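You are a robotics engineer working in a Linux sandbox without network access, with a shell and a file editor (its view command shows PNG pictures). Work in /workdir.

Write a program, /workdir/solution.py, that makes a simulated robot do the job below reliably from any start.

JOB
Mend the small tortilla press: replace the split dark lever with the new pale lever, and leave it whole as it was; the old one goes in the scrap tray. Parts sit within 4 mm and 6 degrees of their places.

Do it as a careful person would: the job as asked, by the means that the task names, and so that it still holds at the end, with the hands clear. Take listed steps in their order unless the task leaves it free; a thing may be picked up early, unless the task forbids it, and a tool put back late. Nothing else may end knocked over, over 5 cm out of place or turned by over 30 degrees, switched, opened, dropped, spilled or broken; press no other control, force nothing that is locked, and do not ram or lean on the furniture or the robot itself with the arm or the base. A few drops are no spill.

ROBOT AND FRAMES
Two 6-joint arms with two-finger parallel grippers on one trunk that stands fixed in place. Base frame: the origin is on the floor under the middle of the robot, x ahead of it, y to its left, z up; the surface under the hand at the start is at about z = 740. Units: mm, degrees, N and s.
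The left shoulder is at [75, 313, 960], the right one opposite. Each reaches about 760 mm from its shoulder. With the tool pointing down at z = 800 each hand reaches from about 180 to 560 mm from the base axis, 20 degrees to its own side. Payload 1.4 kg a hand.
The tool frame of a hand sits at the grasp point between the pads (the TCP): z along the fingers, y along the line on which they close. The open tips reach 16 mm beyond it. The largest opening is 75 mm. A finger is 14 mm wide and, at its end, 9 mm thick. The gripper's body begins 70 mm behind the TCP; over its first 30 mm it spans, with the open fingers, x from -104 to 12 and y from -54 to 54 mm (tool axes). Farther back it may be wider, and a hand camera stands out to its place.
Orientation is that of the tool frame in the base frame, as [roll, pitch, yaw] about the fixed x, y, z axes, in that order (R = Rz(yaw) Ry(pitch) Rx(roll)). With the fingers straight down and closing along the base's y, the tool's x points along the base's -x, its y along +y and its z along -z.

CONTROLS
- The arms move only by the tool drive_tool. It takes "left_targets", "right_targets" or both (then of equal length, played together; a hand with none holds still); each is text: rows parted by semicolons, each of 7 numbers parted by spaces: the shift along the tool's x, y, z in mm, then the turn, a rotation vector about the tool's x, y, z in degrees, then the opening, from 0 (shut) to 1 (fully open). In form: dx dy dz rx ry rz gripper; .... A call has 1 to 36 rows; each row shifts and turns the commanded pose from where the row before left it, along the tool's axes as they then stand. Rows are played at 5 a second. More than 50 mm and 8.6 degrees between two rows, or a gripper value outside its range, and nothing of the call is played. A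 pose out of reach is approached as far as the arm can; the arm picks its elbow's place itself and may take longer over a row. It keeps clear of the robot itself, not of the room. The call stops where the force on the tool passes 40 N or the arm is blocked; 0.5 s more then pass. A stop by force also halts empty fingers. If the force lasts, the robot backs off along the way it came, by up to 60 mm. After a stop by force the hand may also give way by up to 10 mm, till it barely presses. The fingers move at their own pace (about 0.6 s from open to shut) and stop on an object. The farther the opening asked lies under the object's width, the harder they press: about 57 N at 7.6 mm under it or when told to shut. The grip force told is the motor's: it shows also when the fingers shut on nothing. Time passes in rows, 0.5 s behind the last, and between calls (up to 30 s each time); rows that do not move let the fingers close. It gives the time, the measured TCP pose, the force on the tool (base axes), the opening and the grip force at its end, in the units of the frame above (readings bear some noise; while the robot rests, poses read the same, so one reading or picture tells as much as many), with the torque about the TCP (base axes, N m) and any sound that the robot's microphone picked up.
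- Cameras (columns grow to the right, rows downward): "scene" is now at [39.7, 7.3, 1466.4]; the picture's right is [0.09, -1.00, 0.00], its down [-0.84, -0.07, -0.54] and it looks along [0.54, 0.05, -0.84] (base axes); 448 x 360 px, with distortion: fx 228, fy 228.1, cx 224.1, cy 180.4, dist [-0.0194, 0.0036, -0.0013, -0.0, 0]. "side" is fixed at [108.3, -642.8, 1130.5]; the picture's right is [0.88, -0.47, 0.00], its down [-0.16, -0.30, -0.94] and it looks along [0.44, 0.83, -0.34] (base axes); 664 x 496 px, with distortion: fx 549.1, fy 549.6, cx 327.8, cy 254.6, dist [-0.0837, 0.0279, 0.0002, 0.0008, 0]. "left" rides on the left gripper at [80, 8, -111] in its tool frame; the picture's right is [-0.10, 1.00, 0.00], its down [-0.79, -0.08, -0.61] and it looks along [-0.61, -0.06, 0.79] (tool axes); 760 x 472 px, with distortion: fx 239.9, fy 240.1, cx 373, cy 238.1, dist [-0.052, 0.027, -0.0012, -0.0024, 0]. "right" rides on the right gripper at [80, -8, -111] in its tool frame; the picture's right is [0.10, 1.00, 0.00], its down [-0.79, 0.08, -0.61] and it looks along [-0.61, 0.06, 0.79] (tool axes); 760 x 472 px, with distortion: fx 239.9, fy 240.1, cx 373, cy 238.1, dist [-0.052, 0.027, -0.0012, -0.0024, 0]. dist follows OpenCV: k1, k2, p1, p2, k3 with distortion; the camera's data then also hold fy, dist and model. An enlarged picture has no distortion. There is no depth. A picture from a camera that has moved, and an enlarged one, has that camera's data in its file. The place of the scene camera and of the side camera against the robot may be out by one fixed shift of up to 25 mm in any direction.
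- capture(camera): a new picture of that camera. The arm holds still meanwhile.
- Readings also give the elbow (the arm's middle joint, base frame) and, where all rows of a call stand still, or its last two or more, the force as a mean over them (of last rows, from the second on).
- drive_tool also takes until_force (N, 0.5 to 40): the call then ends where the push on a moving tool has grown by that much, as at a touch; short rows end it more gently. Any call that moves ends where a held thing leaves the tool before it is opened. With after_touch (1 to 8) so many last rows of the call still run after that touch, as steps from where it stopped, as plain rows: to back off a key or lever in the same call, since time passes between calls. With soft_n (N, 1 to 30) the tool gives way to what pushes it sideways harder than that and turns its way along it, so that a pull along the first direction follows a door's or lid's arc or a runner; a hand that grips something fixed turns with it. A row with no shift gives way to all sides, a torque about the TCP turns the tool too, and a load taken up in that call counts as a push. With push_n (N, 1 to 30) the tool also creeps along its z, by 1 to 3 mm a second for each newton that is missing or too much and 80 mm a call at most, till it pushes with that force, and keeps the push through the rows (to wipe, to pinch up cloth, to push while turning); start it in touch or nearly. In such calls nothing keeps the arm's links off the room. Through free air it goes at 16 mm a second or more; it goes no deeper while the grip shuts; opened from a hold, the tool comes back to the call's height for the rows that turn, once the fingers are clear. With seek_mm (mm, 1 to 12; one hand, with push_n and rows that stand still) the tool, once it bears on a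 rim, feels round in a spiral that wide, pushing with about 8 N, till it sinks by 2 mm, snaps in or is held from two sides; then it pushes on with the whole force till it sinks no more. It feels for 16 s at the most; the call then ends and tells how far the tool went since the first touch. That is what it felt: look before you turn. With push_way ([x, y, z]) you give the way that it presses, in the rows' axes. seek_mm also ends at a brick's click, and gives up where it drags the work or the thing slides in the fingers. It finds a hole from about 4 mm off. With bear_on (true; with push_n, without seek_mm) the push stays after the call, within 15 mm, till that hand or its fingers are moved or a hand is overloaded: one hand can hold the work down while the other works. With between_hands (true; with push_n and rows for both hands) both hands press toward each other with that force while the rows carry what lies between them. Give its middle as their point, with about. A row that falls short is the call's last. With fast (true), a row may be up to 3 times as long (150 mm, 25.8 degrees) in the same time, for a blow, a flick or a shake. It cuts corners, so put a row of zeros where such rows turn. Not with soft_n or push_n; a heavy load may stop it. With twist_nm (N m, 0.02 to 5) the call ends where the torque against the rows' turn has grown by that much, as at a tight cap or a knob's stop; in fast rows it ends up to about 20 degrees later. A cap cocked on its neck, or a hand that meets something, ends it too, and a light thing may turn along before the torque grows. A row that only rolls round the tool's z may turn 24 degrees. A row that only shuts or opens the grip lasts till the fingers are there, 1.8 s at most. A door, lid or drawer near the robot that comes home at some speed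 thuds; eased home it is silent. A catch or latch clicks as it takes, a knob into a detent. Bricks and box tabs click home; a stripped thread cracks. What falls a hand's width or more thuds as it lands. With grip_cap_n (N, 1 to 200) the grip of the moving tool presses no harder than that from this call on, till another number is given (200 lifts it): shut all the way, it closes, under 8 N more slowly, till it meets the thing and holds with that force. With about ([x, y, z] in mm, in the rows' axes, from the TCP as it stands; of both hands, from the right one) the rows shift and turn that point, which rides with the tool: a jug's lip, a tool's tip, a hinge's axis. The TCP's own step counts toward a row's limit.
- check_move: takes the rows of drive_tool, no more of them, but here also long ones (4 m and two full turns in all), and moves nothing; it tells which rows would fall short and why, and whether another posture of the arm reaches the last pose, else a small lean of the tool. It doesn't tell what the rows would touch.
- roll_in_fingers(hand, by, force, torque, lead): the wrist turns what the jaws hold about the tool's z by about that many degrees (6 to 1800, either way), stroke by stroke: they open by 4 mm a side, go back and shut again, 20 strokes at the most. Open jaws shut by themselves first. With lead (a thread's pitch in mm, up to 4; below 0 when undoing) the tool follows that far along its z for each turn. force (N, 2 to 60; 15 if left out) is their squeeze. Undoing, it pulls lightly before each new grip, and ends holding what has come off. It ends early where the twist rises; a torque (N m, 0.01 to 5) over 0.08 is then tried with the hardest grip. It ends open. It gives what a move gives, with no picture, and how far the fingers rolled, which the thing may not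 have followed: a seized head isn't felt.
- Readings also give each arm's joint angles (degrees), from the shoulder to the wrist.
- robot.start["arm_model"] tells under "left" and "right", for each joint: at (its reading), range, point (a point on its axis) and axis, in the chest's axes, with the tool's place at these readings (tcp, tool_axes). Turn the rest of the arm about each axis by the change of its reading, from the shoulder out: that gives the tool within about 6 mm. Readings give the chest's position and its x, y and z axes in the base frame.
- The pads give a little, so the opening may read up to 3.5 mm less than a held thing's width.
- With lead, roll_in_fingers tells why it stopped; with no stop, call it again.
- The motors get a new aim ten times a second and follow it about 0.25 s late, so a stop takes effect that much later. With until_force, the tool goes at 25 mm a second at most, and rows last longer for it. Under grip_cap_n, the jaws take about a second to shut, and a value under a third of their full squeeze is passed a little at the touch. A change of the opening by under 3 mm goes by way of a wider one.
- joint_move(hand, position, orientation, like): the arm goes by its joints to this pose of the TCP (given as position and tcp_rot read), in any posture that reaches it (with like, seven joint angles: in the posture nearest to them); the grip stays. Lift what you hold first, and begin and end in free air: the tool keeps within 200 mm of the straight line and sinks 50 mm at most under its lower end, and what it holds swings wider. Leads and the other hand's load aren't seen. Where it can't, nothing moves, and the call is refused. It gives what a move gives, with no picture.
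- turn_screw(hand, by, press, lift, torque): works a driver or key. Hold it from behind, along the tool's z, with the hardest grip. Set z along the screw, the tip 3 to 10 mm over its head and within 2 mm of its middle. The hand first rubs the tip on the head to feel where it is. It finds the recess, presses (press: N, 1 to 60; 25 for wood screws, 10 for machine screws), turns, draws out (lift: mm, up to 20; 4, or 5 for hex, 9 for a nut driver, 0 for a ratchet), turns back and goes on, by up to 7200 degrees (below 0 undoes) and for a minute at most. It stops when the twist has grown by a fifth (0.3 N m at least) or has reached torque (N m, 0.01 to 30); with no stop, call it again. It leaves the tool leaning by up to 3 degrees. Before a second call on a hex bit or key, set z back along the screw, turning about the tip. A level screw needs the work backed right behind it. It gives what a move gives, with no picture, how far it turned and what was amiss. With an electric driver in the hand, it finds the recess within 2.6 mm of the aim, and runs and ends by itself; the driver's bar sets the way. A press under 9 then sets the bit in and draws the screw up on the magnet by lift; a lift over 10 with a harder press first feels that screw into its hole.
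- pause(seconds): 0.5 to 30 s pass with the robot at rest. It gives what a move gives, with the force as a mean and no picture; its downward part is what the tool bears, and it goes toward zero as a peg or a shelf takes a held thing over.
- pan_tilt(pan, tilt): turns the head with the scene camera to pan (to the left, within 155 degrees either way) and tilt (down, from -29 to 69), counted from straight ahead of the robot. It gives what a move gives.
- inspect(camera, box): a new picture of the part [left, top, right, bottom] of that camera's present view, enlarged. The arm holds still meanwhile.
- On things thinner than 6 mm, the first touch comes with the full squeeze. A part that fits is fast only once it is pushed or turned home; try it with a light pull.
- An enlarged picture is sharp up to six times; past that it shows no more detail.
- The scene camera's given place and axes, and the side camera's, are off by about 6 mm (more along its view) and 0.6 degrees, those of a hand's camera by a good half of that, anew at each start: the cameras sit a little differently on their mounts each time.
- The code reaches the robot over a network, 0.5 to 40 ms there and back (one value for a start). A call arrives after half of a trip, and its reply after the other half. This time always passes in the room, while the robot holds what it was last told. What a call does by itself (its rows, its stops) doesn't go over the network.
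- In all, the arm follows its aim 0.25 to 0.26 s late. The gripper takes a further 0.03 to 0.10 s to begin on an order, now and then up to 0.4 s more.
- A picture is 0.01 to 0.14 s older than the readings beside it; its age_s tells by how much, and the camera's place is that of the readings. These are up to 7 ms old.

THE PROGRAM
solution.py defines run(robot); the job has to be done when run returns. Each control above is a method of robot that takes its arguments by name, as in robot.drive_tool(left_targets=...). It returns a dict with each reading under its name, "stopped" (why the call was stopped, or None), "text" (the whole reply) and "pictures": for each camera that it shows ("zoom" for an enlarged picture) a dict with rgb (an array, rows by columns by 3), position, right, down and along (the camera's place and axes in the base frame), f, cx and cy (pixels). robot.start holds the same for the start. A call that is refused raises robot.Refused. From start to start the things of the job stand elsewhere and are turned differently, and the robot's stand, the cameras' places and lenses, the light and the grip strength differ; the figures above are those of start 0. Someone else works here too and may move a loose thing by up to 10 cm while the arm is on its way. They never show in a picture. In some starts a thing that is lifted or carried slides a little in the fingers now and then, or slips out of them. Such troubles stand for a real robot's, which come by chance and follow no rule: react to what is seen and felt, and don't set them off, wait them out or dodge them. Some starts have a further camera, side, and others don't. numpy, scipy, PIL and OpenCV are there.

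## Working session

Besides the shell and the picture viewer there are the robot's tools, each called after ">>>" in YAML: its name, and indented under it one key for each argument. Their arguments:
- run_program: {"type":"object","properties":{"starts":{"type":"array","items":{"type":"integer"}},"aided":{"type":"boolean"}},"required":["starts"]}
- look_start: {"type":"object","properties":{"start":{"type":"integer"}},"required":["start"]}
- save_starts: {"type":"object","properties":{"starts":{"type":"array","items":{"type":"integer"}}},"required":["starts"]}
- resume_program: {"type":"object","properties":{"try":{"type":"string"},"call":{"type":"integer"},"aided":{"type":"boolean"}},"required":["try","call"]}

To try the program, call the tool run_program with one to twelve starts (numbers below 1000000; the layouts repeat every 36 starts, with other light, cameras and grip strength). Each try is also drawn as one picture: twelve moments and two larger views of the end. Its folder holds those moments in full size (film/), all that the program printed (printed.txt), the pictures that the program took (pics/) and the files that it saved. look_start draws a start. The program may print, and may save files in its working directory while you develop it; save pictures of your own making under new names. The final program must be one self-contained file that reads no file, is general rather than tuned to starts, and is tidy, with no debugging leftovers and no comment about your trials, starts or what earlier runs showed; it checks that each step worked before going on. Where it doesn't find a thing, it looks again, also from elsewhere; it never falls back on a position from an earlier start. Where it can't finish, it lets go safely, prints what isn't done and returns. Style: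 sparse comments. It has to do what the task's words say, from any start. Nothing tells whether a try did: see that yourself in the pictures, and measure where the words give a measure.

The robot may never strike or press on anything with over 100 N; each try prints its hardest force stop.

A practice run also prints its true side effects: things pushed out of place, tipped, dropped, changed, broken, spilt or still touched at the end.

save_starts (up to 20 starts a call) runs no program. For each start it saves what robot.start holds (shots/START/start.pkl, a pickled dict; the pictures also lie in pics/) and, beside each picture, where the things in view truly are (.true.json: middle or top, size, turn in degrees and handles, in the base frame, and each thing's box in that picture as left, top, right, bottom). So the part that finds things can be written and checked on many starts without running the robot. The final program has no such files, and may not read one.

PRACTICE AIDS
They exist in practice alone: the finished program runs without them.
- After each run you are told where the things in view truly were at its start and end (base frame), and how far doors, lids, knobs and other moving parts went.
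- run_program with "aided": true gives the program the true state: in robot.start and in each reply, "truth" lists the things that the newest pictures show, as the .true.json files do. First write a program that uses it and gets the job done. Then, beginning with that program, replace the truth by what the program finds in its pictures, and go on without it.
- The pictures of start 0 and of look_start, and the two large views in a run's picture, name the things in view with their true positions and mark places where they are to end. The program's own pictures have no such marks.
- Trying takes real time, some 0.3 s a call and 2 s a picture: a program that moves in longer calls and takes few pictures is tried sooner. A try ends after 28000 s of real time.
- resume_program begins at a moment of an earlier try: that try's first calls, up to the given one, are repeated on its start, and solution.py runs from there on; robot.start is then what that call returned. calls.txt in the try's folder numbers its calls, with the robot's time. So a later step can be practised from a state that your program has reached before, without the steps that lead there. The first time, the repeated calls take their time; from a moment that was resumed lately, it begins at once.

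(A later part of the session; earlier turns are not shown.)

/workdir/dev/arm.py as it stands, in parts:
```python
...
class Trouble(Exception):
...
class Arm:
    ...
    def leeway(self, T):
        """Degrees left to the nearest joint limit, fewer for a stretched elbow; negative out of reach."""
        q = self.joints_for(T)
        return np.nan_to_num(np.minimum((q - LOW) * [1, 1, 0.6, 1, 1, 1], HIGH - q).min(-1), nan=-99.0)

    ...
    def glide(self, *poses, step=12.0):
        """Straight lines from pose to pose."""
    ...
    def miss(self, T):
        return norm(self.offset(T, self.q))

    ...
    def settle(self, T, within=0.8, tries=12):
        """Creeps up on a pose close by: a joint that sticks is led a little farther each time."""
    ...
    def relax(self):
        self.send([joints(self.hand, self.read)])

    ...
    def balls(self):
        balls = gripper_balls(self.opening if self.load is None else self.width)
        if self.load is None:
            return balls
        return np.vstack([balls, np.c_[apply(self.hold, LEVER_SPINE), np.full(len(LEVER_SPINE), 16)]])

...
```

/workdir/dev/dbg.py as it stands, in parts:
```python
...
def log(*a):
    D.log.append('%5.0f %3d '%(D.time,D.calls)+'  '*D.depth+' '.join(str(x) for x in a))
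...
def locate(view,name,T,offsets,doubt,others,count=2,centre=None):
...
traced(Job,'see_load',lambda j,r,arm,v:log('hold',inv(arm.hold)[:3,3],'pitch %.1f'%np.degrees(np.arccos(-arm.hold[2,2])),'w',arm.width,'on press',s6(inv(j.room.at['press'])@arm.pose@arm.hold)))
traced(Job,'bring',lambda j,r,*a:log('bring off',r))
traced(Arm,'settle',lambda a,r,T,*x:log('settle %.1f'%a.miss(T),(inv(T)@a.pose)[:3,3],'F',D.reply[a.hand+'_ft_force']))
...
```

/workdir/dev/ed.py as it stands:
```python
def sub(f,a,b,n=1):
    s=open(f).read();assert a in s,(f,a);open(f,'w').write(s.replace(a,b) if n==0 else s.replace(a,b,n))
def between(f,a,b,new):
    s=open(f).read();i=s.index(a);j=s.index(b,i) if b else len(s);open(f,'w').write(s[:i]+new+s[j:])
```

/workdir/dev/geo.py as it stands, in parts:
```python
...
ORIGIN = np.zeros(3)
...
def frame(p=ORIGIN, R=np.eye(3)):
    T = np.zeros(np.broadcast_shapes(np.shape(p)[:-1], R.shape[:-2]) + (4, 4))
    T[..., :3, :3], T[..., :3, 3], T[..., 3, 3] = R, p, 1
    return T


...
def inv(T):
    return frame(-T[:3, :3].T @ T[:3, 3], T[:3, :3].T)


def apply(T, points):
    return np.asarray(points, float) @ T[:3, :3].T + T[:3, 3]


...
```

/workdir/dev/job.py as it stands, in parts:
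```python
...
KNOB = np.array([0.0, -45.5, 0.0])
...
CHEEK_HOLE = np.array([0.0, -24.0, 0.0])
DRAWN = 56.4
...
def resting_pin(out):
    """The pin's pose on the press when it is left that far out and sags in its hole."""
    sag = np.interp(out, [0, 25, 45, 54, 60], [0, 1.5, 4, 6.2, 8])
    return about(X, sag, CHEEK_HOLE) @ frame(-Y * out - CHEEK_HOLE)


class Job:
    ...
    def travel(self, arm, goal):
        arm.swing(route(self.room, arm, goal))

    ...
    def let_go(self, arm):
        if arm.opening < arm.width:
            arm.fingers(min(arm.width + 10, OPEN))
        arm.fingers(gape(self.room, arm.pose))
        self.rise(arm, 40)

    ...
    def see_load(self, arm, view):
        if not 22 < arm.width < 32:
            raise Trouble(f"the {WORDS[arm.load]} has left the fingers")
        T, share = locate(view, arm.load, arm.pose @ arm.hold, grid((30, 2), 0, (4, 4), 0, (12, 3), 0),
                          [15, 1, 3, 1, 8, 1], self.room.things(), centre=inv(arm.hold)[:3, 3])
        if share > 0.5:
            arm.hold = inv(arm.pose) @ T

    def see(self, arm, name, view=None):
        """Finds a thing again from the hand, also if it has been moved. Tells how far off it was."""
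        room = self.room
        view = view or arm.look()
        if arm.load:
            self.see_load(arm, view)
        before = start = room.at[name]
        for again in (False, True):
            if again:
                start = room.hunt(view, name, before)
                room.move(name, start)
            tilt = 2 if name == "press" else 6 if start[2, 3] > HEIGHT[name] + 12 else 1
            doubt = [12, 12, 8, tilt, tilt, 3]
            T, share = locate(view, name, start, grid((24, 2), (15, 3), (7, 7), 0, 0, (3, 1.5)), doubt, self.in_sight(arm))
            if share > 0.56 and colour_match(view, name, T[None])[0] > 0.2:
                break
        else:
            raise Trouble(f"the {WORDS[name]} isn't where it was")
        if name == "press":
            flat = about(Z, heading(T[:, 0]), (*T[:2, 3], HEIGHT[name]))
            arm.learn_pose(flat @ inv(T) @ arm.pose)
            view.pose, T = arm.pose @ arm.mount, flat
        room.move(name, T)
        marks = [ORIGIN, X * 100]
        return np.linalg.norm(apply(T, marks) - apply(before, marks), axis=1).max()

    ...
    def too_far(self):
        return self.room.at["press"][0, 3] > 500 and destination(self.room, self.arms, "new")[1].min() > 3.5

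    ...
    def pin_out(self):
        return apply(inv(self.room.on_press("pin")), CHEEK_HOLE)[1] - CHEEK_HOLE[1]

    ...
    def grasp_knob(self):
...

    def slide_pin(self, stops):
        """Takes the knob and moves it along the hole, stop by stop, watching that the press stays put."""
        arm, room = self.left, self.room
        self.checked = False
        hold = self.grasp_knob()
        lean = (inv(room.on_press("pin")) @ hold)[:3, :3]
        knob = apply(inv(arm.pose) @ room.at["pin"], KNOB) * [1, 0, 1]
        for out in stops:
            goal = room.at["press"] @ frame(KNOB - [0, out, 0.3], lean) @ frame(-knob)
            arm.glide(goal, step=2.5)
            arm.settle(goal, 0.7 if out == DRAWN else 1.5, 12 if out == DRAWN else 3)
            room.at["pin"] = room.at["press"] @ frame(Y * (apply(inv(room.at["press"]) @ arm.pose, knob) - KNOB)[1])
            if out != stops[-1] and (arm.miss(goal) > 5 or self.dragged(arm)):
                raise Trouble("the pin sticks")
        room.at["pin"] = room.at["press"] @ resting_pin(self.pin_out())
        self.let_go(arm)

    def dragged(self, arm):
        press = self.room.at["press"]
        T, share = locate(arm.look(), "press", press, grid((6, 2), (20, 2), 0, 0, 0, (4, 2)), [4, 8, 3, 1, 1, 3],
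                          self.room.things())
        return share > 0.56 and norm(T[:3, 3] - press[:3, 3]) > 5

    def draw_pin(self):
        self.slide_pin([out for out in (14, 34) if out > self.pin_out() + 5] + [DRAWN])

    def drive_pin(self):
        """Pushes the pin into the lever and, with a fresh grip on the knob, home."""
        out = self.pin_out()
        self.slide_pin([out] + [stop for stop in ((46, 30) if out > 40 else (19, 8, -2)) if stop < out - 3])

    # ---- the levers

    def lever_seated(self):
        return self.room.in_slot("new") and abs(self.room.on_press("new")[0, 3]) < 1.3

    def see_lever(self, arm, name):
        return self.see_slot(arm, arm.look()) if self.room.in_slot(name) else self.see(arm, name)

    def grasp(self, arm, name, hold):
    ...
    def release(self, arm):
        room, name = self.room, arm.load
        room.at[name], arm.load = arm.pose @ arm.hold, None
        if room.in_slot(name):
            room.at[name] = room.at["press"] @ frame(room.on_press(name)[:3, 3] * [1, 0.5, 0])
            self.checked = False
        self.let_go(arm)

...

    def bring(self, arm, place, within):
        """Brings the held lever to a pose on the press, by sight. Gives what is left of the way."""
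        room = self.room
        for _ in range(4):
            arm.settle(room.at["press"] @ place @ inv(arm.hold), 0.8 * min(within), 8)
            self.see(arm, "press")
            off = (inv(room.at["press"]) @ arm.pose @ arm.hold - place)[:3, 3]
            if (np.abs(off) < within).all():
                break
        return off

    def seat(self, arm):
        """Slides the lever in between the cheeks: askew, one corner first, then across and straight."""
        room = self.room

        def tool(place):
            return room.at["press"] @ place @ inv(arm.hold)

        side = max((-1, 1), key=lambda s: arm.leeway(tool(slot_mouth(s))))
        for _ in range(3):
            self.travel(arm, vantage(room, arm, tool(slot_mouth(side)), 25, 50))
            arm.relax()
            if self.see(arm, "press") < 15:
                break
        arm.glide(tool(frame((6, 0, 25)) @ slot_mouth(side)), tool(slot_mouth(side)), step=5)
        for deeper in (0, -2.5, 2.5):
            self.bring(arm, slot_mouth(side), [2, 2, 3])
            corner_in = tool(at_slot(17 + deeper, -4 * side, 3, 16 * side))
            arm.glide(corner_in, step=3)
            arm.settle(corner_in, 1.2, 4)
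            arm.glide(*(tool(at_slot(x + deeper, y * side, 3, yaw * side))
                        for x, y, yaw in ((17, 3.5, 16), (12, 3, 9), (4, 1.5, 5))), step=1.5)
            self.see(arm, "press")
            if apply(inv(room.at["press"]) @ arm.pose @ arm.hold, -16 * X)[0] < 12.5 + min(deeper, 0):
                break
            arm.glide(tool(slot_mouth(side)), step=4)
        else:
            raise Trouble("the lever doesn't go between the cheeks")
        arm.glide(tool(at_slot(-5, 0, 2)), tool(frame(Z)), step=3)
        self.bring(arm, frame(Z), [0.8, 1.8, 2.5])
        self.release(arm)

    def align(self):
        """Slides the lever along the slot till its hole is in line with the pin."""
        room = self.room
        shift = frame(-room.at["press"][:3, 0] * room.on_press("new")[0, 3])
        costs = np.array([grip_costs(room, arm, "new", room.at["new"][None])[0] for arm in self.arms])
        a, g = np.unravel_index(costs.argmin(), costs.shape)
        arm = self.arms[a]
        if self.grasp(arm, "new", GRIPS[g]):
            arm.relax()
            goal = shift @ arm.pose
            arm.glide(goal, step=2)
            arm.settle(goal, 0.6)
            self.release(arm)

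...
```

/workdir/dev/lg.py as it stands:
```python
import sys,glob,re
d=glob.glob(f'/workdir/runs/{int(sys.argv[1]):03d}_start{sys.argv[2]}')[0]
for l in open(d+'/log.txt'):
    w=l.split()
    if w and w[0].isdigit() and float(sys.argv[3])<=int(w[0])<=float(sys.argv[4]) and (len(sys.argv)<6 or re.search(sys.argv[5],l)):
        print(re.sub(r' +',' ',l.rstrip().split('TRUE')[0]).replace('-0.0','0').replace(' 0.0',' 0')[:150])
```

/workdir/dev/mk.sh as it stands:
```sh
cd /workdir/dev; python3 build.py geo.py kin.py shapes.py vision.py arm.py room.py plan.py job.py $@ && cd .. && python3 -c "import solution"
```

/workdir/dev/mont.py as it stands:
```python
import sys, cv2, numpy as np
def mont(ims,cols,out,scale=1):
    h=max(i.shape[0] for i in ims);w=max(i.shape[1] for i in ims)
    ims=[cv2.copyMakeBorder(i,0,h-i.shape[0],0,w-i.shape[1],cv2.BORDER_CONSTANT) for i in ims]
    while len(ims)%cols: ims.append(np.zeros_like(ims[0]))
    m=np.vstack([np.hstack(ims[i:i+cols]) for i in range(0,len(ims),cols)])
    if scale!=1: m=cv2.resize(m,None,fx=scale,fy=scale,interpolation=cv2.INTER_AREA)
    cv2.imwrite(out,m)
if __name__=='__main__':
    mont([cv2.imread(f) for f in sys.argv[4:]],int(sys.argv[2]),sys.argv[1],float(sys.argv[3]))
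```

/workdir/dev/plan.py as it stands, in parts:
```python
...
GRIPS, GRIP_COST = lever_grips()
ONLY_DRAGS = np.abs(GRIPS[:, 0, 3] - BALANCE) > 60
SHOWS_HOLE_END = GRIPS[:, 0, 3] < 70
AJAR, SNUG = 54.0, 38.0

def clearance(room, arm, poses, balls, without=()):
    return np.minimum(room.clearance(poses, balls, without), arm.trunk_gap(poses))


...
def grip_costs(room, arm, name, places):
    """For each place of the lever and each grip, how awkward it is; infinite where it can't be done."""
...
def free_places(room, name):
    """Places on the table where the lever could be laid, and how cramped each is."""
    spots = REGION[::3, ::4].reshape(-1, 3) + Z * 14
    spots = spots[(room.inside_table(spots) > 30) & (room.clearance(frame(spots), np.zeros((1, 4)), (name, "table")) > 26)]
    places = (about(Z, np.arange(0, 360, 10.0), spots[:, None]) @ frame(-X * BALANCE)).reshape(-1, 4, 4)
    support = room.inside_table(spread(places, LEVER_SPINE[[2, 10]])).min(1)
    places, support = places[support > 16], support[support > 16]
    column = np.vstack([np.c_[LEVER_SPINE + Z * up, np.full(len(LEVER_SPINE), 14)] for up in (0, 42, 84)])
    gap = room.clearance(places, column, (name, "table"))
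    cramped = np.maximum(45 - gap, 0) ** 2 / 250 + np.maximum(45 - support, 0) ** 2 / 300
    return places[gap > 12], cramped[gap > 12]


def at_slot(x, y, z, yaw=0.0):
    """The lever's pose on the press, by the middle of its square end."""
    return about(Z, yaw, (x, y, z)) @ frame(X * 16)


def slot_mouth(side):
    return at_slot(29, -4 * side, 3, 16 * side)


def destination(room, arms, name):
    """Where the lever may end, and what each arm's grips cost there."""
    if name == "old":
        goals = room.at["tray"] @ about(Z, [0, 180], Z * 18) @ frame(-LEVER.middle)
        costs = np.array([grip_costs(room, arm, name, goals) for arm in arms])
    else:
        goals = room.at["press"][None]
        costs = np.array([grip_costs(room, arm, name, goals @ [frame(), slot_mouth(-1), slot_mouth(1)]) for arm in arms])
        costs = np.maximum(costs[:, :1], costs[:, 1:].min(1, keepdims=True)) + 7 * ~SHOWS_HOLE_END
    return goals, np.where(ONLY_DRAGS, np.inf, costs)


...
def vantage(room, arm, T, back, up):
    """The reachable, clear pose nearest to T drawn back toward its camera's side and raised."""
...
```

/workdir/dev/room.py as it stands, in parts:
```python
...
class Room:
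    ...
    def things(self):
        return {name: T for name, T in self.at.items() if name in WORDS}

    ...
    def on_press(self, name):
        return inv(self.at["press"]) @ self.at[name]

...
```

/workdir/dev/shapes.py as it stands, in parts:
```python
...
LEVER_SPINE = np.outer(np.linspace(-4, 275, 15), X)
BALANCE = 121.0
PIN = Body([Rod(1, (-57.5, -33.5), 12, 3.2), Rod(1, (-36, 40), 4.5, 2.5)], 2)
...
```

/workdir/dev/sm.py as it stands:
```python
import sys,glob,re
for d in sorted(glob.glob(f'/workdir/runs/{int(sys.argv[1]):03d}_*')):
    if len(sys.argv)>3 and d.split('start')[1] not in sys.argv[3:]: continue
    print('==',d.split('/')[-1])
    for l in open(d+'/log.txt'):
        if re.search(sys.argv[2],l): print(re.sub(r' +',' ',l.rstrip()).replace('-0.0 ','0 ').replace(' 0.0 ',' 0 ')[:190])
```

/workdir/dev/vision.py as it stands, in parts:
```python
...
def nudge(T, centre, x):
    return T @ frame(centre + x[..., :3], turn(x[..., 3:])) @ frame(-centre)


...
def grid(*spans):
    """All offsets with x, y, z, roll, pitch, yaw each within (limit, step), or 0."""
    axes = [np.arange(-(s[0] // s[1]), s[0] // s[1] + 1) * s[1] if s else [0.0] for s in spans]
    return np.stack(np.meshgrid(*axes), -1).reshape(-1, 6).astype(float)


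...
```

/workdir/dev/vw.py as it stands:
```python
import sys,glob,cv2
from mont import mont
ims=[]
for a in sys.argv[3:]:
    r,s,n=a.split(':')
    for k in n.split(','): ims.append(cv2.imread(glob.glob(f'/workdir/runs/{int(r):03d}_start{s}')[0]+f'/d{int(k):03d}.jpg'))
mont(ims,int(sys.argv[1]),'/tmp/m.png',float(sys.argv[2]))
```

```bash
cd /workdir/dev && python3 lg.py 26 16 295 560 'settle|fork|fing.* 0 |!!|slide_pin|align|#.*new' | cut -c1-100 | tail -62;  python3 sm.py 26 'fork.*new' 6 7 18 19 | cut -c1-80
```

```text
 300 155 #30 new q0.66 c0.62 d 0.7 -0.2 -0.4 0 -0.2 -0.1
 304 158 settle 0.7 [0.2 0.3 0.4] F [-0.3, 0.5, 0.5]
 306 159 fingers 0 27.6 50.4
 311 164 settle 0.6 [ 0. -0.5 0. ] F [-1.4, 2.1, 0.9]
 320 170 #31 new q0.90 c0.55 d -0.5 0.6 0.3 0 0.1 -0.2
 320 170 fork out 56.0 new -0.3 
 320 170 slide_pin [np.float64(55.999714133259324), 46, 30]
 331 176 settle 0.7 [ 0.5 -0.2 0.4] F [-1.9, 0.3, 0.7]
 335 178 fingers 0 22.4 18.7
 341 182 settle 0.8 [ 0.7 -0.2 -0.2] F [-0.7, 2.5, -0.6]
 345 186 settle 1.5 [ 1.4 -0.3 -0. ] F [-0.5, -0.6, -0.3]
 349 189 settle 0.9 [ 0.8 -0.3 0.1] F [-0.2, 0.7, 0.3]
 360 195 #36 new q0.78 c0.93 d 0 -0.6 0.2 0 0.1 -0.3
 360 195 fork out 31.1 new -0.4 
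 360 195 slide_pin [np.float64(31.076292722338533), 19, 8, -2]
 375 205 settle 0.8 [ 0.6 -0.3 0.4] F [-0.2, 2.1, -0.6]
 379 207 fingers 0 22.4 18.7
 382 209 settle 0.9 [ 0.5 -0.1 0.7] F [0.7, 2.0, 0]
 388 215 settle 9.7 [ 9.3 -0.5 -1.7] F [-1.1, 2.0, -0.6]
 388 215 !! slide_pin Trouble('the pin sticks')
 411 225 #41 new q0.83 c0.92 d -1.2 -0.1 0.1 0 0 0
 411 225 fork out 28.2 new -1.5 
 411 225 slide_pin [34, 56.4]
 428 236 settle 0.5 [ 0.2 0.1 -0.1] F [0.4, 1.2, 0.6]
 432 238 fingers 0 22.4 19.3
 436 241 settle 0.7 [ 0.5 -0.1 -0.3] F [-1.4, 2.1, 0.5]
 445 249 settle 1.1 [ 0.8 -0.5 0.1] F [-2.2, 1.1, -0.9]
 456 255 #45 new q0.86 c0.58 d 0 -0.1 0.2 0 0.1 0.1
 456 255 fork out 57.4 new -1.5 
 456 255 align
 460 258 #46 new q0.69 c0.60 d -0.3 -0.4 -0.3 0 -0.2 0
 464 261 #47 new q0.66 c0.61 d 1.2 0.8 -0.7 0 -0.3 0
 471 266 settle 1.2 [-0. -0.3 1.1] F [-2.0, 1.9, 0.4]
 473 267 fingers 0 27.6 50.2
 481 275 settle 0.6 [ 0.5 -0.1 -0. ] F [-3.8, 1.3, 0.3]
 489 281 #48 new q0.89 c0.53 d -0.5 -0.2 0.1 0 0 0
 489 281 fork out 57.9 new -0.1 
 489 281 slide_pin [np.float64(57.94576888026024), 46, 30]
 504 290 settle 1.1 [-0.6 -0.6 -0.6] F [0.0, 1.9, -0.2]
 508 294 settle 0.7 [ 0.3 -0.4 0.2] F [-2.4, 1.3, -0.7]
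 511 296 fingers 0 22.6 18.6
 516 299 settle 1.3 [ 1.2 -0.4 0.4] F [-1.5, 1.0, -1.2]
 521 303 settle 1.3 [-1.2 -0.4 0. ] F [-1.9, 1.9, 0.4]
 524 306 settle 0.7 [ 0.1 0. -0.5] F [-2.6, 1.9, -0.4]
 534 312 #54 new q0.74 c0.96 d -0.4 0.2 0.3 0 0.1 -0.6
 534 312 fork out 32.1 new -0.5 
 534 312 slide_pin [np.float64(32.08998482129421), 19, 8, -2]
 545 318 settle 0.8 [-0.5 0. 0.3] F [-1.3, 1.2, -0.5]
 549 320 fingers 0 22.6 19.1
 551 322 settle 1.5 [ 1.4 -0.3 0.3] F [-2.8, 1.9, -0.1]
 558 328 settle 10.2 [ 9.7 -0.4 -2.1] F [-2.5, 1.2, 0.3]
 558 328 !! slide_pin Trouble('the pin sticks')
== 026_start18
 310 158 fork out 57.5 new -0.4 TRUE pin [-57.4 -5. ] new -0.5
 353 184 fork out 31.0 new 0.1 TRUE pin [-31.8 -1. ] new -0.5
 409 215 fork out 19.3 new -0.1 TRUE pin [-20.4 0. ] new -0.5
 449 241 fork out -0.7 new -0.4 TRUE pin [-0.6 0. ] new -0.5
== 026_start19
 242 127 fork out 56.8 new -0.3 TRUE pin [-57.4 -5. ] new -0.5
 284 154 fork out 29.8 new -0.1 TRUE pin [-31.2 -1. ] new -0.5
 335 182 fork out 18.6 new -0.3 TRUE pin [-20. 0.] new -0.4
 371 206 fork out -0.3 new -0.4 TRUE pin [0.1 0. ] new -0.4
== 026_start6
 429 209 fork out 57.7 new 1.9 TRUE pin [-57.9 -5. ] new 2.5
 459 232 fork out 57.6 new -0.4 TRUE pin [-57.9 -5. ] new -0.6
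 506 263 fork out 31.5 new -0.3 TRUE pin [-31.8 -1. ] new -0.6
 562 296 fork out 17.2 new -0.7 TRUE pin [-18. 0.] new -0.7
 600 321 fork out 0.5 new -0.7 TRUE pin [-0.9 0. ] new -0.6
== 026_start7
 269 137 fork out 57.5 new 0.5 TRUE pin [-57.4 -5. ] new 1.0
 316 168 fork out 30.4 new 0.7 TRUE pin [-30.7 -1. ] new 1.0
 375 201 fork out 18.8 new -0.3 TRUE pin [-19.3 0. ] new 0.0
 414 227 fork out -0.8 new -0.6 TRUE pin [1.3 0. ] new 0.0
```

```bash
cd /workdir/dev && python3 lg.py 26 20 150 560 'plan|seat|hold|bring|#.*press|fork|!!|align|hunt (press|new)' | cut -c1-125 | head -70
```

```text
 154 72 hold [160.5 -0.3 7.8] pitch 30.1 w 27.2 on press 239.4 402.0 -52.8 0.1 -1.2 -33.2
 162 77 plan left x 120.0 tw 0 p 17 from [259.8 -24. 754. ] -8 to [255.2 -60.5 754. ] 30 relay
 199 91 hold [120.8 0.2 7.2] pitch 16.8 w 27.5 on press 350.0 148.3 -39.1 0 0 139.1
 203 93 hold [121.6 0.2 7.2] pitch 16.8 w 27.5 on press 370.0 173.7 -43.0 -0.2 0.3 176.9
 211 98 plan left x 62.0 tw 180 p 17 from [255.2 -60.5 754. ] 30 to [468.4 286.1 838. ] -147 goal
 232 110 hold [58.7 -0.1 7.2] pitch 16.1 w 27.2 on press 366.0 170.4 -39.8 -1.8 0.6 177.0
 232 110 seat left
 241 113 hold [58.1 -0.1 7.1] pitch 16.0 w 27.2 on press 67.8 -5.5 52.2 -0.1 0.2 -16.0
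 241 113 #22 press q0.84 c0.38 d 0.8 0.1 0.6 0.6 -0.2 0.4
 255 124 hold [57.1 -0.2 7.2] pitch 20.5 w 27.2 on press 53.6 -5.0 -3.8 -0.9 -6.6 -15.8
 255 124 #23 press q0.78 c0.48 d 0.1 -0.4 -0.9 -0.2 0.1 0
 266 134 hold [56.1 -0.2 7.4] pitch 24.4 w 27.2 on press 54.0 -4.6 -3.2 -0.9 -6.6 -15.9
 266 134 #24 press q0.77 c0.51 d 0.2 0.2 -0.3 -0.1 0 0
 274 142 hold [63.1 -0.4 8.7] pitch 29.8 w 27.2 on press 36.9 0 -4.2 -1.4 -5.7 -16.1
 274 142 #25 press q0.74 c0.53 d -0.1 0.3 0.4 0.2 -0.1 0.1
 285 152 hold [66.2 -0.5 8.9] pitch 30.0 w 27.2 on press 37.3 4.5 6.3 1.3 0.7 -16.0
 285 152 #26 press q0.74 c0.38 d 0.5 0.7 -0.1 0 -0.1 -0.2
 285 152 bring off [-7.6 4.3 3.4]
 298 158 hold [63. -0.5 8.8] pitch 29.9 w 27.2 on press 30.8 -5.1 -1.7 -0.6 -1.5 -5.7
 298 158 #27 press q0.70 c0.50 d -0.4 -0.2 0 -0.1 0.1 0
 312 169 hold [65.3 -0.5 8.9] pitch 29.9 w 27.2 on press 38.2 3.9 5.8 0.6 0.9 -15.8
 312 169 #28 press q0.74 c0.39 d 0.6 0.5 0.3 0.1 -0.1 0
 323 179 hold [68.2 -0.6 9.1] pitch 30.1 w 27.2 on press 35.1 4.4 5.5 0.3 0.8 -15.7
 323 179 #29 press q0.74 c0.39 d 0 -0.1 -0.3 0.1 -0.1 0
 334 189 hold [69.8 -0.5 8.4] pitch 29.5 w 27.2 on press 34.7 7.3 10.9 1.2 2.3 -15.8
 334 189 #30 press q0.73 c0.35 d 0.2 1.2 0.4 0.1 0.1 -0.1
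 344 199 hold [71.1 -0.3 8.2] pitch 29.3 w 27.2 on press 33.9 5.4 10.4 0.7 2.1 -15.2
 344 199 #31 press q0.74 c0.39 d 0.7 0.4 -0.2 -0.1 0 -0.2
 344 199 bring off [-11.2 5.5 7.6]
 361 208 hold [69.9 -0.3 8. ] pitch 29.2 w 27.2 on press 23.1 -7.1 0 -1.0 -0.7 -4.8
 361 208 #32 press q0.72 c0.49 d -1.3 -2.2 -0.2 -0.2 0 0.3
 375 219 hold [58.9 -0.3 8.2] pitch 29.1 w 27.2 on press 32.8 -7.5 -4.7 -1.8 -4.6 -0.8
 375 219 #33 press q0.70 c0.50 d -2.0 -2.1 -0.4 -0.2 0.3 0.1
 386 229 hold [60.8 -0.4 8.5] pitch 29.2 w 27.2 on press 18.7 -6.0 -4.8 -2.3 -5.3 -0.8
 386 229 #34 press q0.69 c0.50 d -14.2 -0.4 0 -0.1 -0.1 -0.3
 397 239 hold [62.4 -0.5 8.7] pitch 29.3 w 27.2 on press 17.5 -7.1 -4.3 -1.8 -4.1 -0.8
 397 239 #35 press q0.68 c0.49 d -13.9 -2.0 -0.2 -0.1 0 0
 408 249 hold [60.7 -0.4 8.5] pitch 29.2 w 27.2 on press 16.2 -5.5 -2.8 -2.2 -3.0 -0.4
 408 249 #36 press q0.73 c0.39 d -17.2 -0.4 -0.5 0.1 -0.1 -0.3
 408 249 bring off [33.4 -5. -3.3]
 413 252 plan left x 62.0 tw 180 p 24 from [473.6 301. 835.7] -147 to [504.4 314.8 838. ] -147 goal
 417 255 !! hunt Trouble("the pale lever isn't to be seen")
 431 262 hunt press [395.1 260.3 797.9] -147.9 [([406.0, 231.0, 798.0], -148.0)]
 431 262 hunt new [271.5 171.4 797.6] -147.6 [([274.0, 154.0, 796.0], -148.0)]
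 452 266 #39 press q0.73 c0.61 d 2.3 -0.7 1.0 -0.4 0.2 0.2
 452 266 fork out 56.3 
 452 266 plan left x 62.0 tw 180 p 24 from [380.1 240.5 835.8] -148 to [502.3 311. 838. ] -148 goal
 473 277 hold [63.1 -0.2 7.2] pitch 22.8 w 27.3 on press 144.6 -6.4 35.0 -0.2 18.3 0.3
 473 277 seat left
 478 280 hold [66.3 -0.2 7.6] pitch 22.2 w 27.3 on press 61.0 -0.1 47.9 -0.9 0.4 16.7
 478 280 #43 press q0.77 c0.51 d -1.4 1.8 0.3 0.5 0.1 -0.1
 485 285 hold [68.1 -0.3 7.7] pitch 22.3 w 27.3 on press 41.7 0.9 2.4 0.3 -0.6 15.9
 485 285 #44 press q0.75 c0.55 d 0.9 -0.5 -0.2 -0.1 0 -0.1
 489 289 hold [66.7 -0.2 7.6] pitch 22.2 w 27.3 on press 46.3 1.6 3.1 -0.6 -0.4 16.1
 489 289 #45 press q0.75 c0.53 d -0.1 0.3 -0.3 0.2 -0.1 0
 491 292 hold [69.7 -0.3 7.9] pitch 22.5 w 27.3 on press 42.8 -0.2 2.7 -0.7 -0.5 16.1
 491 292 #46 press q0.75 c0.52 d 0 -0.2 0 0 0 0
 491 292 bring off [-1.5 -0.3 -0.3]
 504 298 hold [69.8 -0.5 8. ] pitch 22.5 w 27.3 on press 26.5 4.7 1.9 0.1 -1.4 4.2
 504 298 #47 press q0.75 c0.41 d -2.3 -0.9 0.7 0 -0.2 0.4
 511 302 hold [69.2 -0.4 8. ] pitch 22.4 w 27.3 on press 44.7 -0.1 2.6 -0.2 -0.3 16.0
 511 302 #48 press q0.76 c0.49 d 1.8 0.9 -0.2 0 0.2 -0.4
 511 302 bring off [-1.5 -1.2 0. ]
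 525 309 hold [66.8 -0.4 7.7] pitch 22.2 w 27.3 on press 18.3 1.8 2.4 -0.6 0.3 5.1
 525 309 #49 press q0.71 c0.43 d -1.1 0.1 0.1 -0.1 -0.3 0.4
 532 314 hold [68.5 -0.5 7.9] pitch 22.4 w 27.3 on press -1.5 -0.5 -0.1 0.1 -0.6 0
 532 314 #50 press q0.70 c0.51 d 0.7 -0.9 -1.0 0.2 0 -0.3
 543 324 hold [69.8 -0.5 8.1] pitch 22.5 w 27.3 on press -2.2 0.2 -1.0 -0.1 -1.1 0.1
 543 324 #51 press q0.73 c0.48 d 0.2 -0.6 -0.4 0.2 0 -0.1
 552 333 hold [71.2 -0.6 8.3] pitch 22.7 w 27.3 on press -2.4 0.9 0.1 0.2 -0.8 -0.1
```

```bash
cd /workdir/dev && python3 lg.py 26 20 228 286 'settle|#.*new|fing' | cut -c1-125; python3 vw.py 2 0.9 26:20:22,23,25,26
```

```text
 228 107 settle 1.3 [ 0.1 -1.1 0.5] F [-0.9, -0.1, 0.4]
 230 108 fingers 0 27.2 60.2
 232 110 #21 new q0.98 c0.39 d 3.2 0.5 1.3 0 0.9 -0.4
 241 113 #22 new q0.97 c0.41 d 0.6 0.1 0.1 0 0.1 0
 255 123 settle 8.5 [ 7.6 1.9 -2. ] F [-0.7, -0.5, 0.3]
 255 124 #23 new q0.99 c0.41 d 1.7 -0.2 -4.5 0 -4.5 0.3
 266 133 settle 9.0 [ 7.6 1.3 -3.3] F [-1.7, 0.6, 1.3]
 266 134 #24 new q0.99 c0.37 d 1.6 -0.2 -3.9 0 -3.9 0.2
 274 141 settle 2.6 [-1.6 1.9 0.2] F [0.3, -0.4, -0.7]
 274 142 #25 new q0.96 c0.44 d -5.9 0.3 -7.3 0 -5.5 -0.1
 285 151 settle 6.4 [-5.5 -2.5 0.4] F [-0.5, 1.9, -0.8]
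 285 152 #26 new q0.94 c0.51 d -3.0 0.2 -0.4 0 -0.2 -0.1
```

View /tmp/m.png

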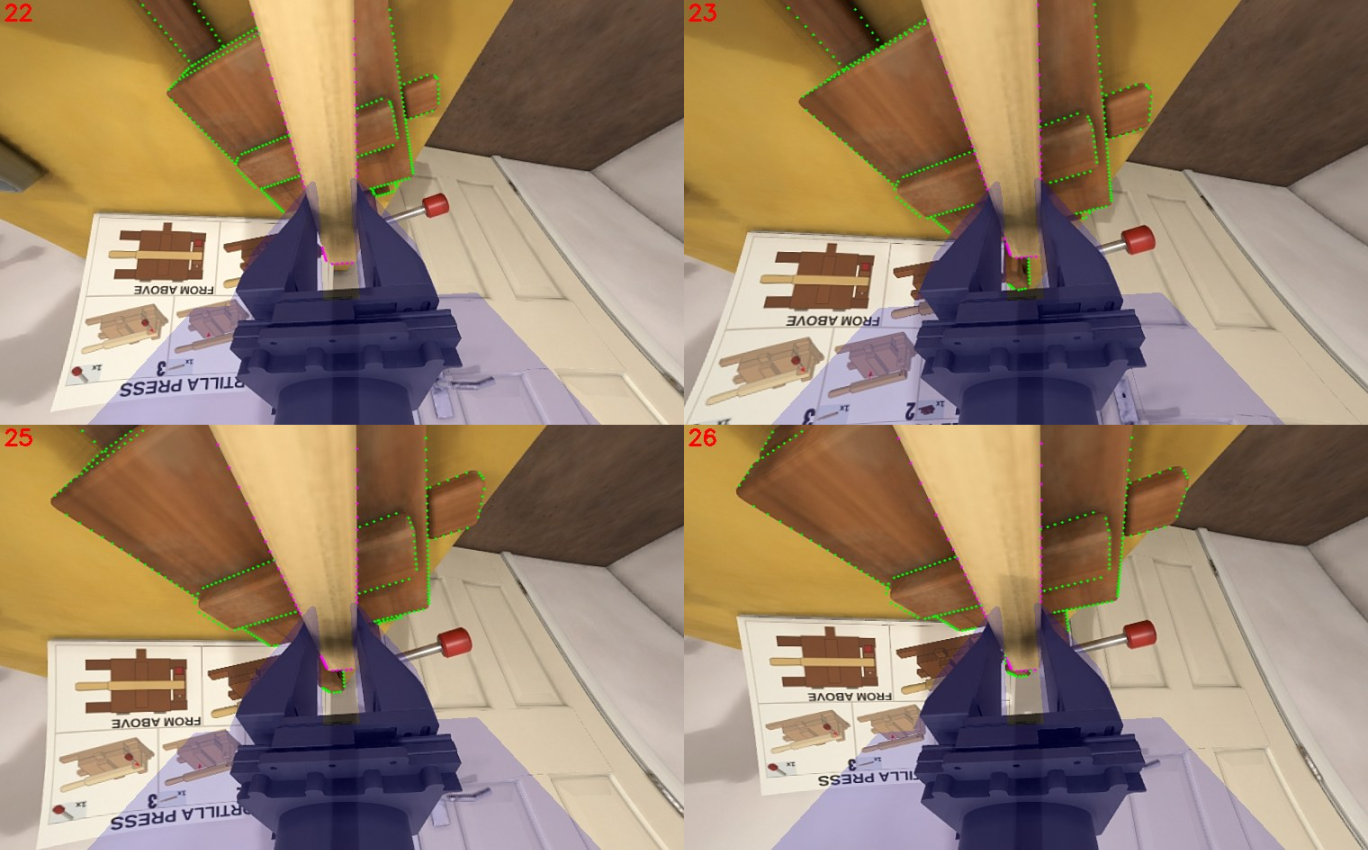

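```bash
cd /workdir/dev && cat > t30.py <<'E'
import sys,glob,re
for r in sys.argv[1:]:
  for d in sorted(glob.glob(f'/workdir/runs/{int(r):03d}_*')):
    plan=None;holds=[];seat=False;nb=0
    for l in open(d+'/log.txt'):
        w=l.split()
        if len(w)<3: continue
        if w[2]=='plan': plan=' '.join(w[3:10]);holds=[];seat=False;nb=0
        if w[2]=='hold': holds.append(l.split('[')[1].split()[0])
        if w[2]=='seat': seat=True
        if w[2]=='bring': nb+=1
        if w[2]=='fork' and seat:
            print(d.split('/')[-1],plan,'holds',' '.join(holds[:1]+holds[-3:]),'tries',nb-1,'seen',w[6:7],'true',w[-1]);seat=False
E
python3 t30.py 24 25 26
```

```text
024_start11 left x 62.0 tw 0 p 24 holds 67.5 67.7 67.6 67.6 tries 1 seen ['0.3'] true -0.2
024_start22 left x 62.0 tw 180 p 30 holds 59.9 65.3 68. 70.7 tries 2 seen ['5.6'] true 6.7
024_start24 left x 62.0 tw 180 p 24 holds 63.7 62.7 60.2 60. tries 1 seen ['-2.5'] true -2.2
024_start26 left x 62.0 tw 180 p 17 holds 60.8 58.6 58.1 57.5 tries 1 seen ['6.8'] true -1.3
024_start5 left x 62.0 tw 0 p 30 holds 61. 61.1 61.2 61.2 tries 1 seen ['-0.3'] true -0.7
024_start7 left x 62.0 tw 0 p 30 holds 62.6 64.2 64.2 64.4 tries 1 seen ['3.1'] true 3.9
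024_start8 left x 62.0 tw 0 p 24 holds 61.6 61.7 61.8 61.7 tries 1 seen ['0.6'] true 0.9
025_start10 left x 62.0 tw 0 p 24 holds 61.6 61.7 61.8 61.8 tries 1 seen ['4.1'] true 4.0
025_start11 left x 62.0 tw 0 p 24 holds 63.6 63.7 63.7 63.7 tries 1 seen ['0.6'] true 0.9
025_start12 right x 62.0 tw 180 p 24 holds 61.5 61.3 59.9 62.8 tries 1 seen ['-0.5'] true -0.5
025_start13 left x 62.0 tw 0 p 24 holds 62.3 62.4 62.6 62.5 tries 1 seen ['0.0'] true 0.0
025_start14 left x 62.0 tw 0 p 30 holds 62.8 62.6 62.5 62.4 tries 1 seen ['1.1'] true 1.7
025_start2 left x 120.0 tw 0 p 17 holds 121.9 125.4 125.9 126.7 tries 1 seen ['6.3'] true 5.9
025_start26 left x 62.0 tw 180 p 24 holds 63.6 60.7 59.5 58.6 tries 2 seen ['-0.4'] true 0.1
025_start9 left x 62.0 tw 0 p 24 holds 64.7 64.9 64.9 64.9 tries 1 seen ['0.2'] true -0.0
026_start15 left x 62.0 tw 0 p 17 holds 62.8 63.4 63.3 63.3 tries 1 seen ['-0.7'] true -0.3
026_start16 left x 62.0 tw 180 p 17 holds 69. 59. 69.9 68.1 tries 1 seen ['5.1'] true 5.6
026_start17 left x 62.0 tw 0 p 24 holds 62.7 63.1 63.1 63.2 tries 1 seen ['0.7'] true 1.0
026_start18 left x 62.0 tw 0 p 24 holds 61.6 61.8 61.7 61.7 tries 1 seen ['-0.4'] true -0.5
026_start19 left x 62.0 tw 0 p 0 holds 62.5 62.7 62.8 62.8 tries 1 seen ['-0.3'] true -0.5
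026_start20 left x 62.0 tw 180 p 24 holds 63.1 69.8 71.2 69.6 tries 2 seen ['6.6'] true 7.0
026_start21 left x 62.0 tw 0 p 30 holds 62.7 62.9 62.9 62.9 tries 1 seen ['0.1'] true 0.0
026_start23 left x 62.0 tw 0 p 24 holds 63.4 63.5 63.6 63.7 tries 1 seen ['0.7'] true 0.7
026_start6 left x 62.0 tw 0 p 24 holds 61.2 61.4 61.5 61.6 tries 1 seen ['1.9'] true 2.5
026_start7 left x 62.0 tw 0 p 30 holds 62. 56.7 62.5 62. tries 1 seen ['0.5'] true 1.0
```

```bash
cd /workdir/dev && python3 - <<'E'
from ed import *
sub('shapes.py','BALANCE = 121.0','LEVER_BALLS = np.c_[LEVER_SPINE, np.full(len(LEVER_SPINE), 15)]\nBALANCE = 121.0')
sub('plan.py','''np.vstack([np.c_[LEVER_SPINE + Z * up, np.full(len(LEVER_SPINE), 14)] for up in (0, 42, 84)])''','''np.vstack([LEVER_BALLS + [0, 0, up, -1] for up in (0, 42, 84)])''')
sub('arm.py','''np.c_[apply(self.hold, LEVER_SPINE), np.full(len(LEVER_SPINE), 16)]''','''np.c_[apply(self.hold, LEVER_SPINE), LEVER_BALLS[:, 3] + 1]''')
sub('plan.py','''def destination(''','''def open_sides(room):
    """The sides to which the lever's handle has room to swing on its way into the slot."""
    mouths = room.at["press"] @ [slot_mouth(-1), slot_mouth(1)]
    gaps = room.clearance(mouths, LEVER_BALLS, ("press", "pin", "new", "table"))
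    return np.array([-1, 1])[gaps >= min(20, gaps.max())]


def destination(''')
between('plan.py','''        costs = np.array([grip_costs(room, arm, name, goals @ [''','    return goals, np.where','''        poses = goals @ [frame(), *map(slot_mouth, open_sides(room))]
        costs = np.array([grip_costs(room, arm, name, poses) for arm in arms])
        costs = np.maximum(costs[:, :1], costs[:, 1:].min(1, keepdims=True)) + SEATING_COST
''')
sub('plan.py','SHOWS_HOLE_END = GRIPS[:, 0, 3] < 70\n','SEATING_COST = np.where(GRIPS[:, 0, 3] > 70, 7, 0.8 * (GRIPS[:, 0, 0] > 0))\n')
sub('job.py','[1].min() > 3.5','[1].min() > 4.5')
between('job.py','''        T, share = locate(view, arm.load''','    def see(self','''        held, tool = arm.pose @ arm.hold, inv(arm.hold)
        T, share = locate(view, arm.load, held, grid((30, 2), 0, (4, 4), 0, (12, 3), 0), [15, 1, 3, 1, 8, 1],
                          self.room.things(), centre=tool[:3, 3])
        slid = (inv(T) @ arm.pose - tool)[0, 3]
        end_below_camera = tool[0, 0] < 0 and tool[0, 3] < 85
        if share > 0.5:
            arm.hold = inv(arm.pose) @ T @ frame(X * slid * (not end_below_camera and abs(slid) < 11))

''')
between('job.py','    def slide_pin','    def dragged','''    def slide_pin(self, stops):
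        """Takes the knob and moves it along the hole, stop by stop. Where the tip catches, it is aimed a little aside."""
        arm, room = self.left, self.room
        self.checked = False
        hold = self.grasp_knob()
        level = frame(KNOB, (inv(room.on_press("pin")) @ hold)[:3, :3])
        knob = apply(inv(arm.pose) @ room.at["pin"], KNOB) * [1, 0, 1]
        aims = [ORIGIN, 2.5 * X, -2.5 * X, 2 * Z, -2 * Z]

        def move(out, within, tries):
            goal = room.at["press"] @ nudge(frame(), CHEEK_HOLE, np.r_[0, 0, -0.3, aims[0]]) @ frame(-Y * out) @ level @ frame(-knob)
            arm.glide(goal, step=2.5)
            arm.settle(goal, within, tries)
            room.at["pin"] = room.at["press"] @ frame(Y * (apply(inv(room.at["press"]) @ arm.pose, knob) - KNOB)[1])
            if self.dragged(arm):
                raise Trouble("the pin takes the press along")
            return arm.miss(goal) < 5

        for out in stops:
            while not (move(out, 0.7, 12) if out == DRAWN else move(out, 1.5, 3)):
                del aims[0]
                if not aims or out > self.pin_out():
                    raise Trouble("the pin sticks")
                move(min(self.pin_out() + 3, DRAWN), 1.5, 3)
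        room.at["pin"] = room.at["press"] @ resting_pin(self.pin_out())
        self.let_go(arm)

''')
between('job.py','''        """Pushes the pin into the lever''','    # ---- the levers','''        """Pushes the pin into the far cheek and then, with a fresh grip on the knob, home."""
        out = self.pin_out()
        self.slide_pin([out] + [stop for stop in ((42, 30, 20, 12) if out > 24 else (10, -2)) if stop < out - 4])

''')
between('job.py','    def bring(','    def align(','''    def bring(self, arm, place, within):
        """Brings the held lever to a pose on the press, by sight."""
        room = self.room
        for _ in range(4):
            arm.settle(room.at["press"] @ place @ inv(arm.hold), 0.8 * min(within), 8)
            moved = self.see(arm, "press")
            off = np.abs(inv(room.at["press"]) @ arm.pose @ arm.hold - place)[:3, 3]
            if moved > 7 or off.max() > 14:
                raise Trouble("something is in the lever's way")
            if (off < within).all():
                break

    def seat(self, arm):
        """Slides the lever in between the cheeks: askew, one corner first, then across and straight."""
        room = self.room

        def tool(place):
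            return room.at["press"] @ place @ inv(arm.hold)

        side = max(open_sides(room), key=lambda s: arm.leeway(tool(slot_mouth(s))))
        for _ in range(3):
            self.travel(arm, vantage(room, arm, tool(slot_mouth(side)), 25, 50))
            arm.relax()
            if self.see(arm, "press") < 15:
                break
        arm.glide(tool(frame((6, 0, 25)) @ slot_mouth(side)), tool(slot_mouth(side)), step=5)
        for deeper in (-1, -5, 2.5):
            self.bring(arm, slot_mouth(side), [2, 2, 3])
            corner_in = tool(at_slot(17 + deeper, -4 * side, 3, 16 * side))
            arm.glide(corner_in, step=3)
            arm.settle(corner_in, 1.2, 4)
            arm.glide(*(tool(at_slot(x + deeper, y * side, 3, yaw * side))
                        for x, y, yaw in ((17, 3.5, 16), (12, 3, 9), (4, 1.5, 5))), step=1.5)
            self.see(arm, "press")
            x, y, _ = apply(inv(room.at["press"]) @ arm.pose @ arm.hold, -16 * X)
            if x < 12.5 + min(deeper, 0) and abs(y) < 2.6:
                break
            arm.glide(tool(slot_mouth(side)), step=4)
        else:
            raise Trouble("the lever doesn't go between the cheeks")
        arm.glide(tool(at_slot(-5, 0, 2)), tool(frame(Z)), step=3)
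        self.bring(arm, frame(Z), [0.8, 1.8, 2.5])
        self.release(arm)

''')
sub('dbg.py',"log('bring off',r)","log('bring')")
E
python3 lg.py 26 6 165 300 'plan|!!|hunt (old|new)|#.*new|drag' | cut -c1-130; sh mk.sh dbg.py
```

```text
 199 98 plan left x 62.0 tw 0 p 24 from [399.9 15.1 754. ] -2 to [493.5 319.7 838. ] -93 goal
 213 102 #19 new q0.09 c-0.13 d -0.5 1.0 -1.0 0 0 0.7
 213 102 #19 new q0.68 c0.64 d 2.9 3.8 0.2 0 0 1.0
 213 102 #19 new q0.94 c0.59 d 3.8 -5.7 4.0 0 0 -0.7
 213 102 hunt new [560.6 -50.1 772.9] -6.7 [([556.0, -71.0, 754.0], -6.0)]
 213 102 #19 new q0.67 c0.64 d -7.5 0.9 1.2 0 0.1 1.7
 213 102 plan left x 62.0 tw 0 p 17 from [421. -32.7 755.5] -5 to [493.5 319.7 838. ] -93 goal
 224 105 #20 new q0.63 c0.68 d -0.3 -1.4 -0.1 0 0 -0.9
 229 108 #21 new q0.53 c0.61 d 3.6 0.7 -3.1 0 0 -1.3
 229 108 #21 new q0.89 c0.56 d 6.0 16.2 4.3 0 0 -6.8
 229 108 #21 new q0.92 c0.58 d 24.9 -5.2 4.3 0 0 -0.8
 229 108 hunt new [479.2 -41. 754. ] 173.2 [([556.0, -71.0, 754.0], -6.0)]
 229 108 #21 new q0.89 c0.56 d 4.3 -0.3 4.4 0.1 0.1 0
 229 108 plan right x 160.0 tw 180 p 17 from [608.3 -56.2 758.4] 173 to [541. -0. 754.] 180 relay
 254 112 #22 new q0.44 c0.31 d -1.4 -2.8 -3.3 0 0 0.2
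 254 112 #22 new q0.67 c0.68 d 3.1 5.1 -4.6 0 0 -1.5
 254 112 #22 new q0.89 c0.54 d 4.9 -5.0 -1.9 0 0.1 -0.5
 254 112 hunt new [544.2 -48. 772.9] -7.5 [([556.0, -71.0, 754.0], -6.0)]
 254 112 #22 new q0.72 c0.67 d 11.0 0.7 -8.7 0 0.1 0.2
 254 112 plan left x 62.0 tw 0 p 17 from [424.3 -31.5 748.2] -7 to [493.5 319.7 838. ] -93 goal
 276 116 #23 new q0.72 c0.61 d -1.7 -1.7 8.7 0 0 1.8
 280 119 #24 new q0.50 c0.61 d 0.8 -1.5 -1.2 0 0.1 0
 280 119 #24 new q0.84 c0.58 d 30.6 -4.2 4.4 0 -0.1 -0.8
 280 119 hunt new [557.4 -50.3 772.9] -6.8 [([556.0, -71.0, 754.0], -6.0)]
 280 119 #24 new q0.55 c0.64 d -4.0 0.6 -0.8 0 0 -0.5
 280 119 !! grasp Trouble("the pale lever isn't where it was")
 298 126 hunt old [ 516.2 -125.5 758. ] 179.8 [([516.0, -151.0, 758.0], 180.0)]
 298 126 hunt new [555.7 -46.2 754. ] -6.3 [([556.0, -71.0, 754.0], -6.0)]
```

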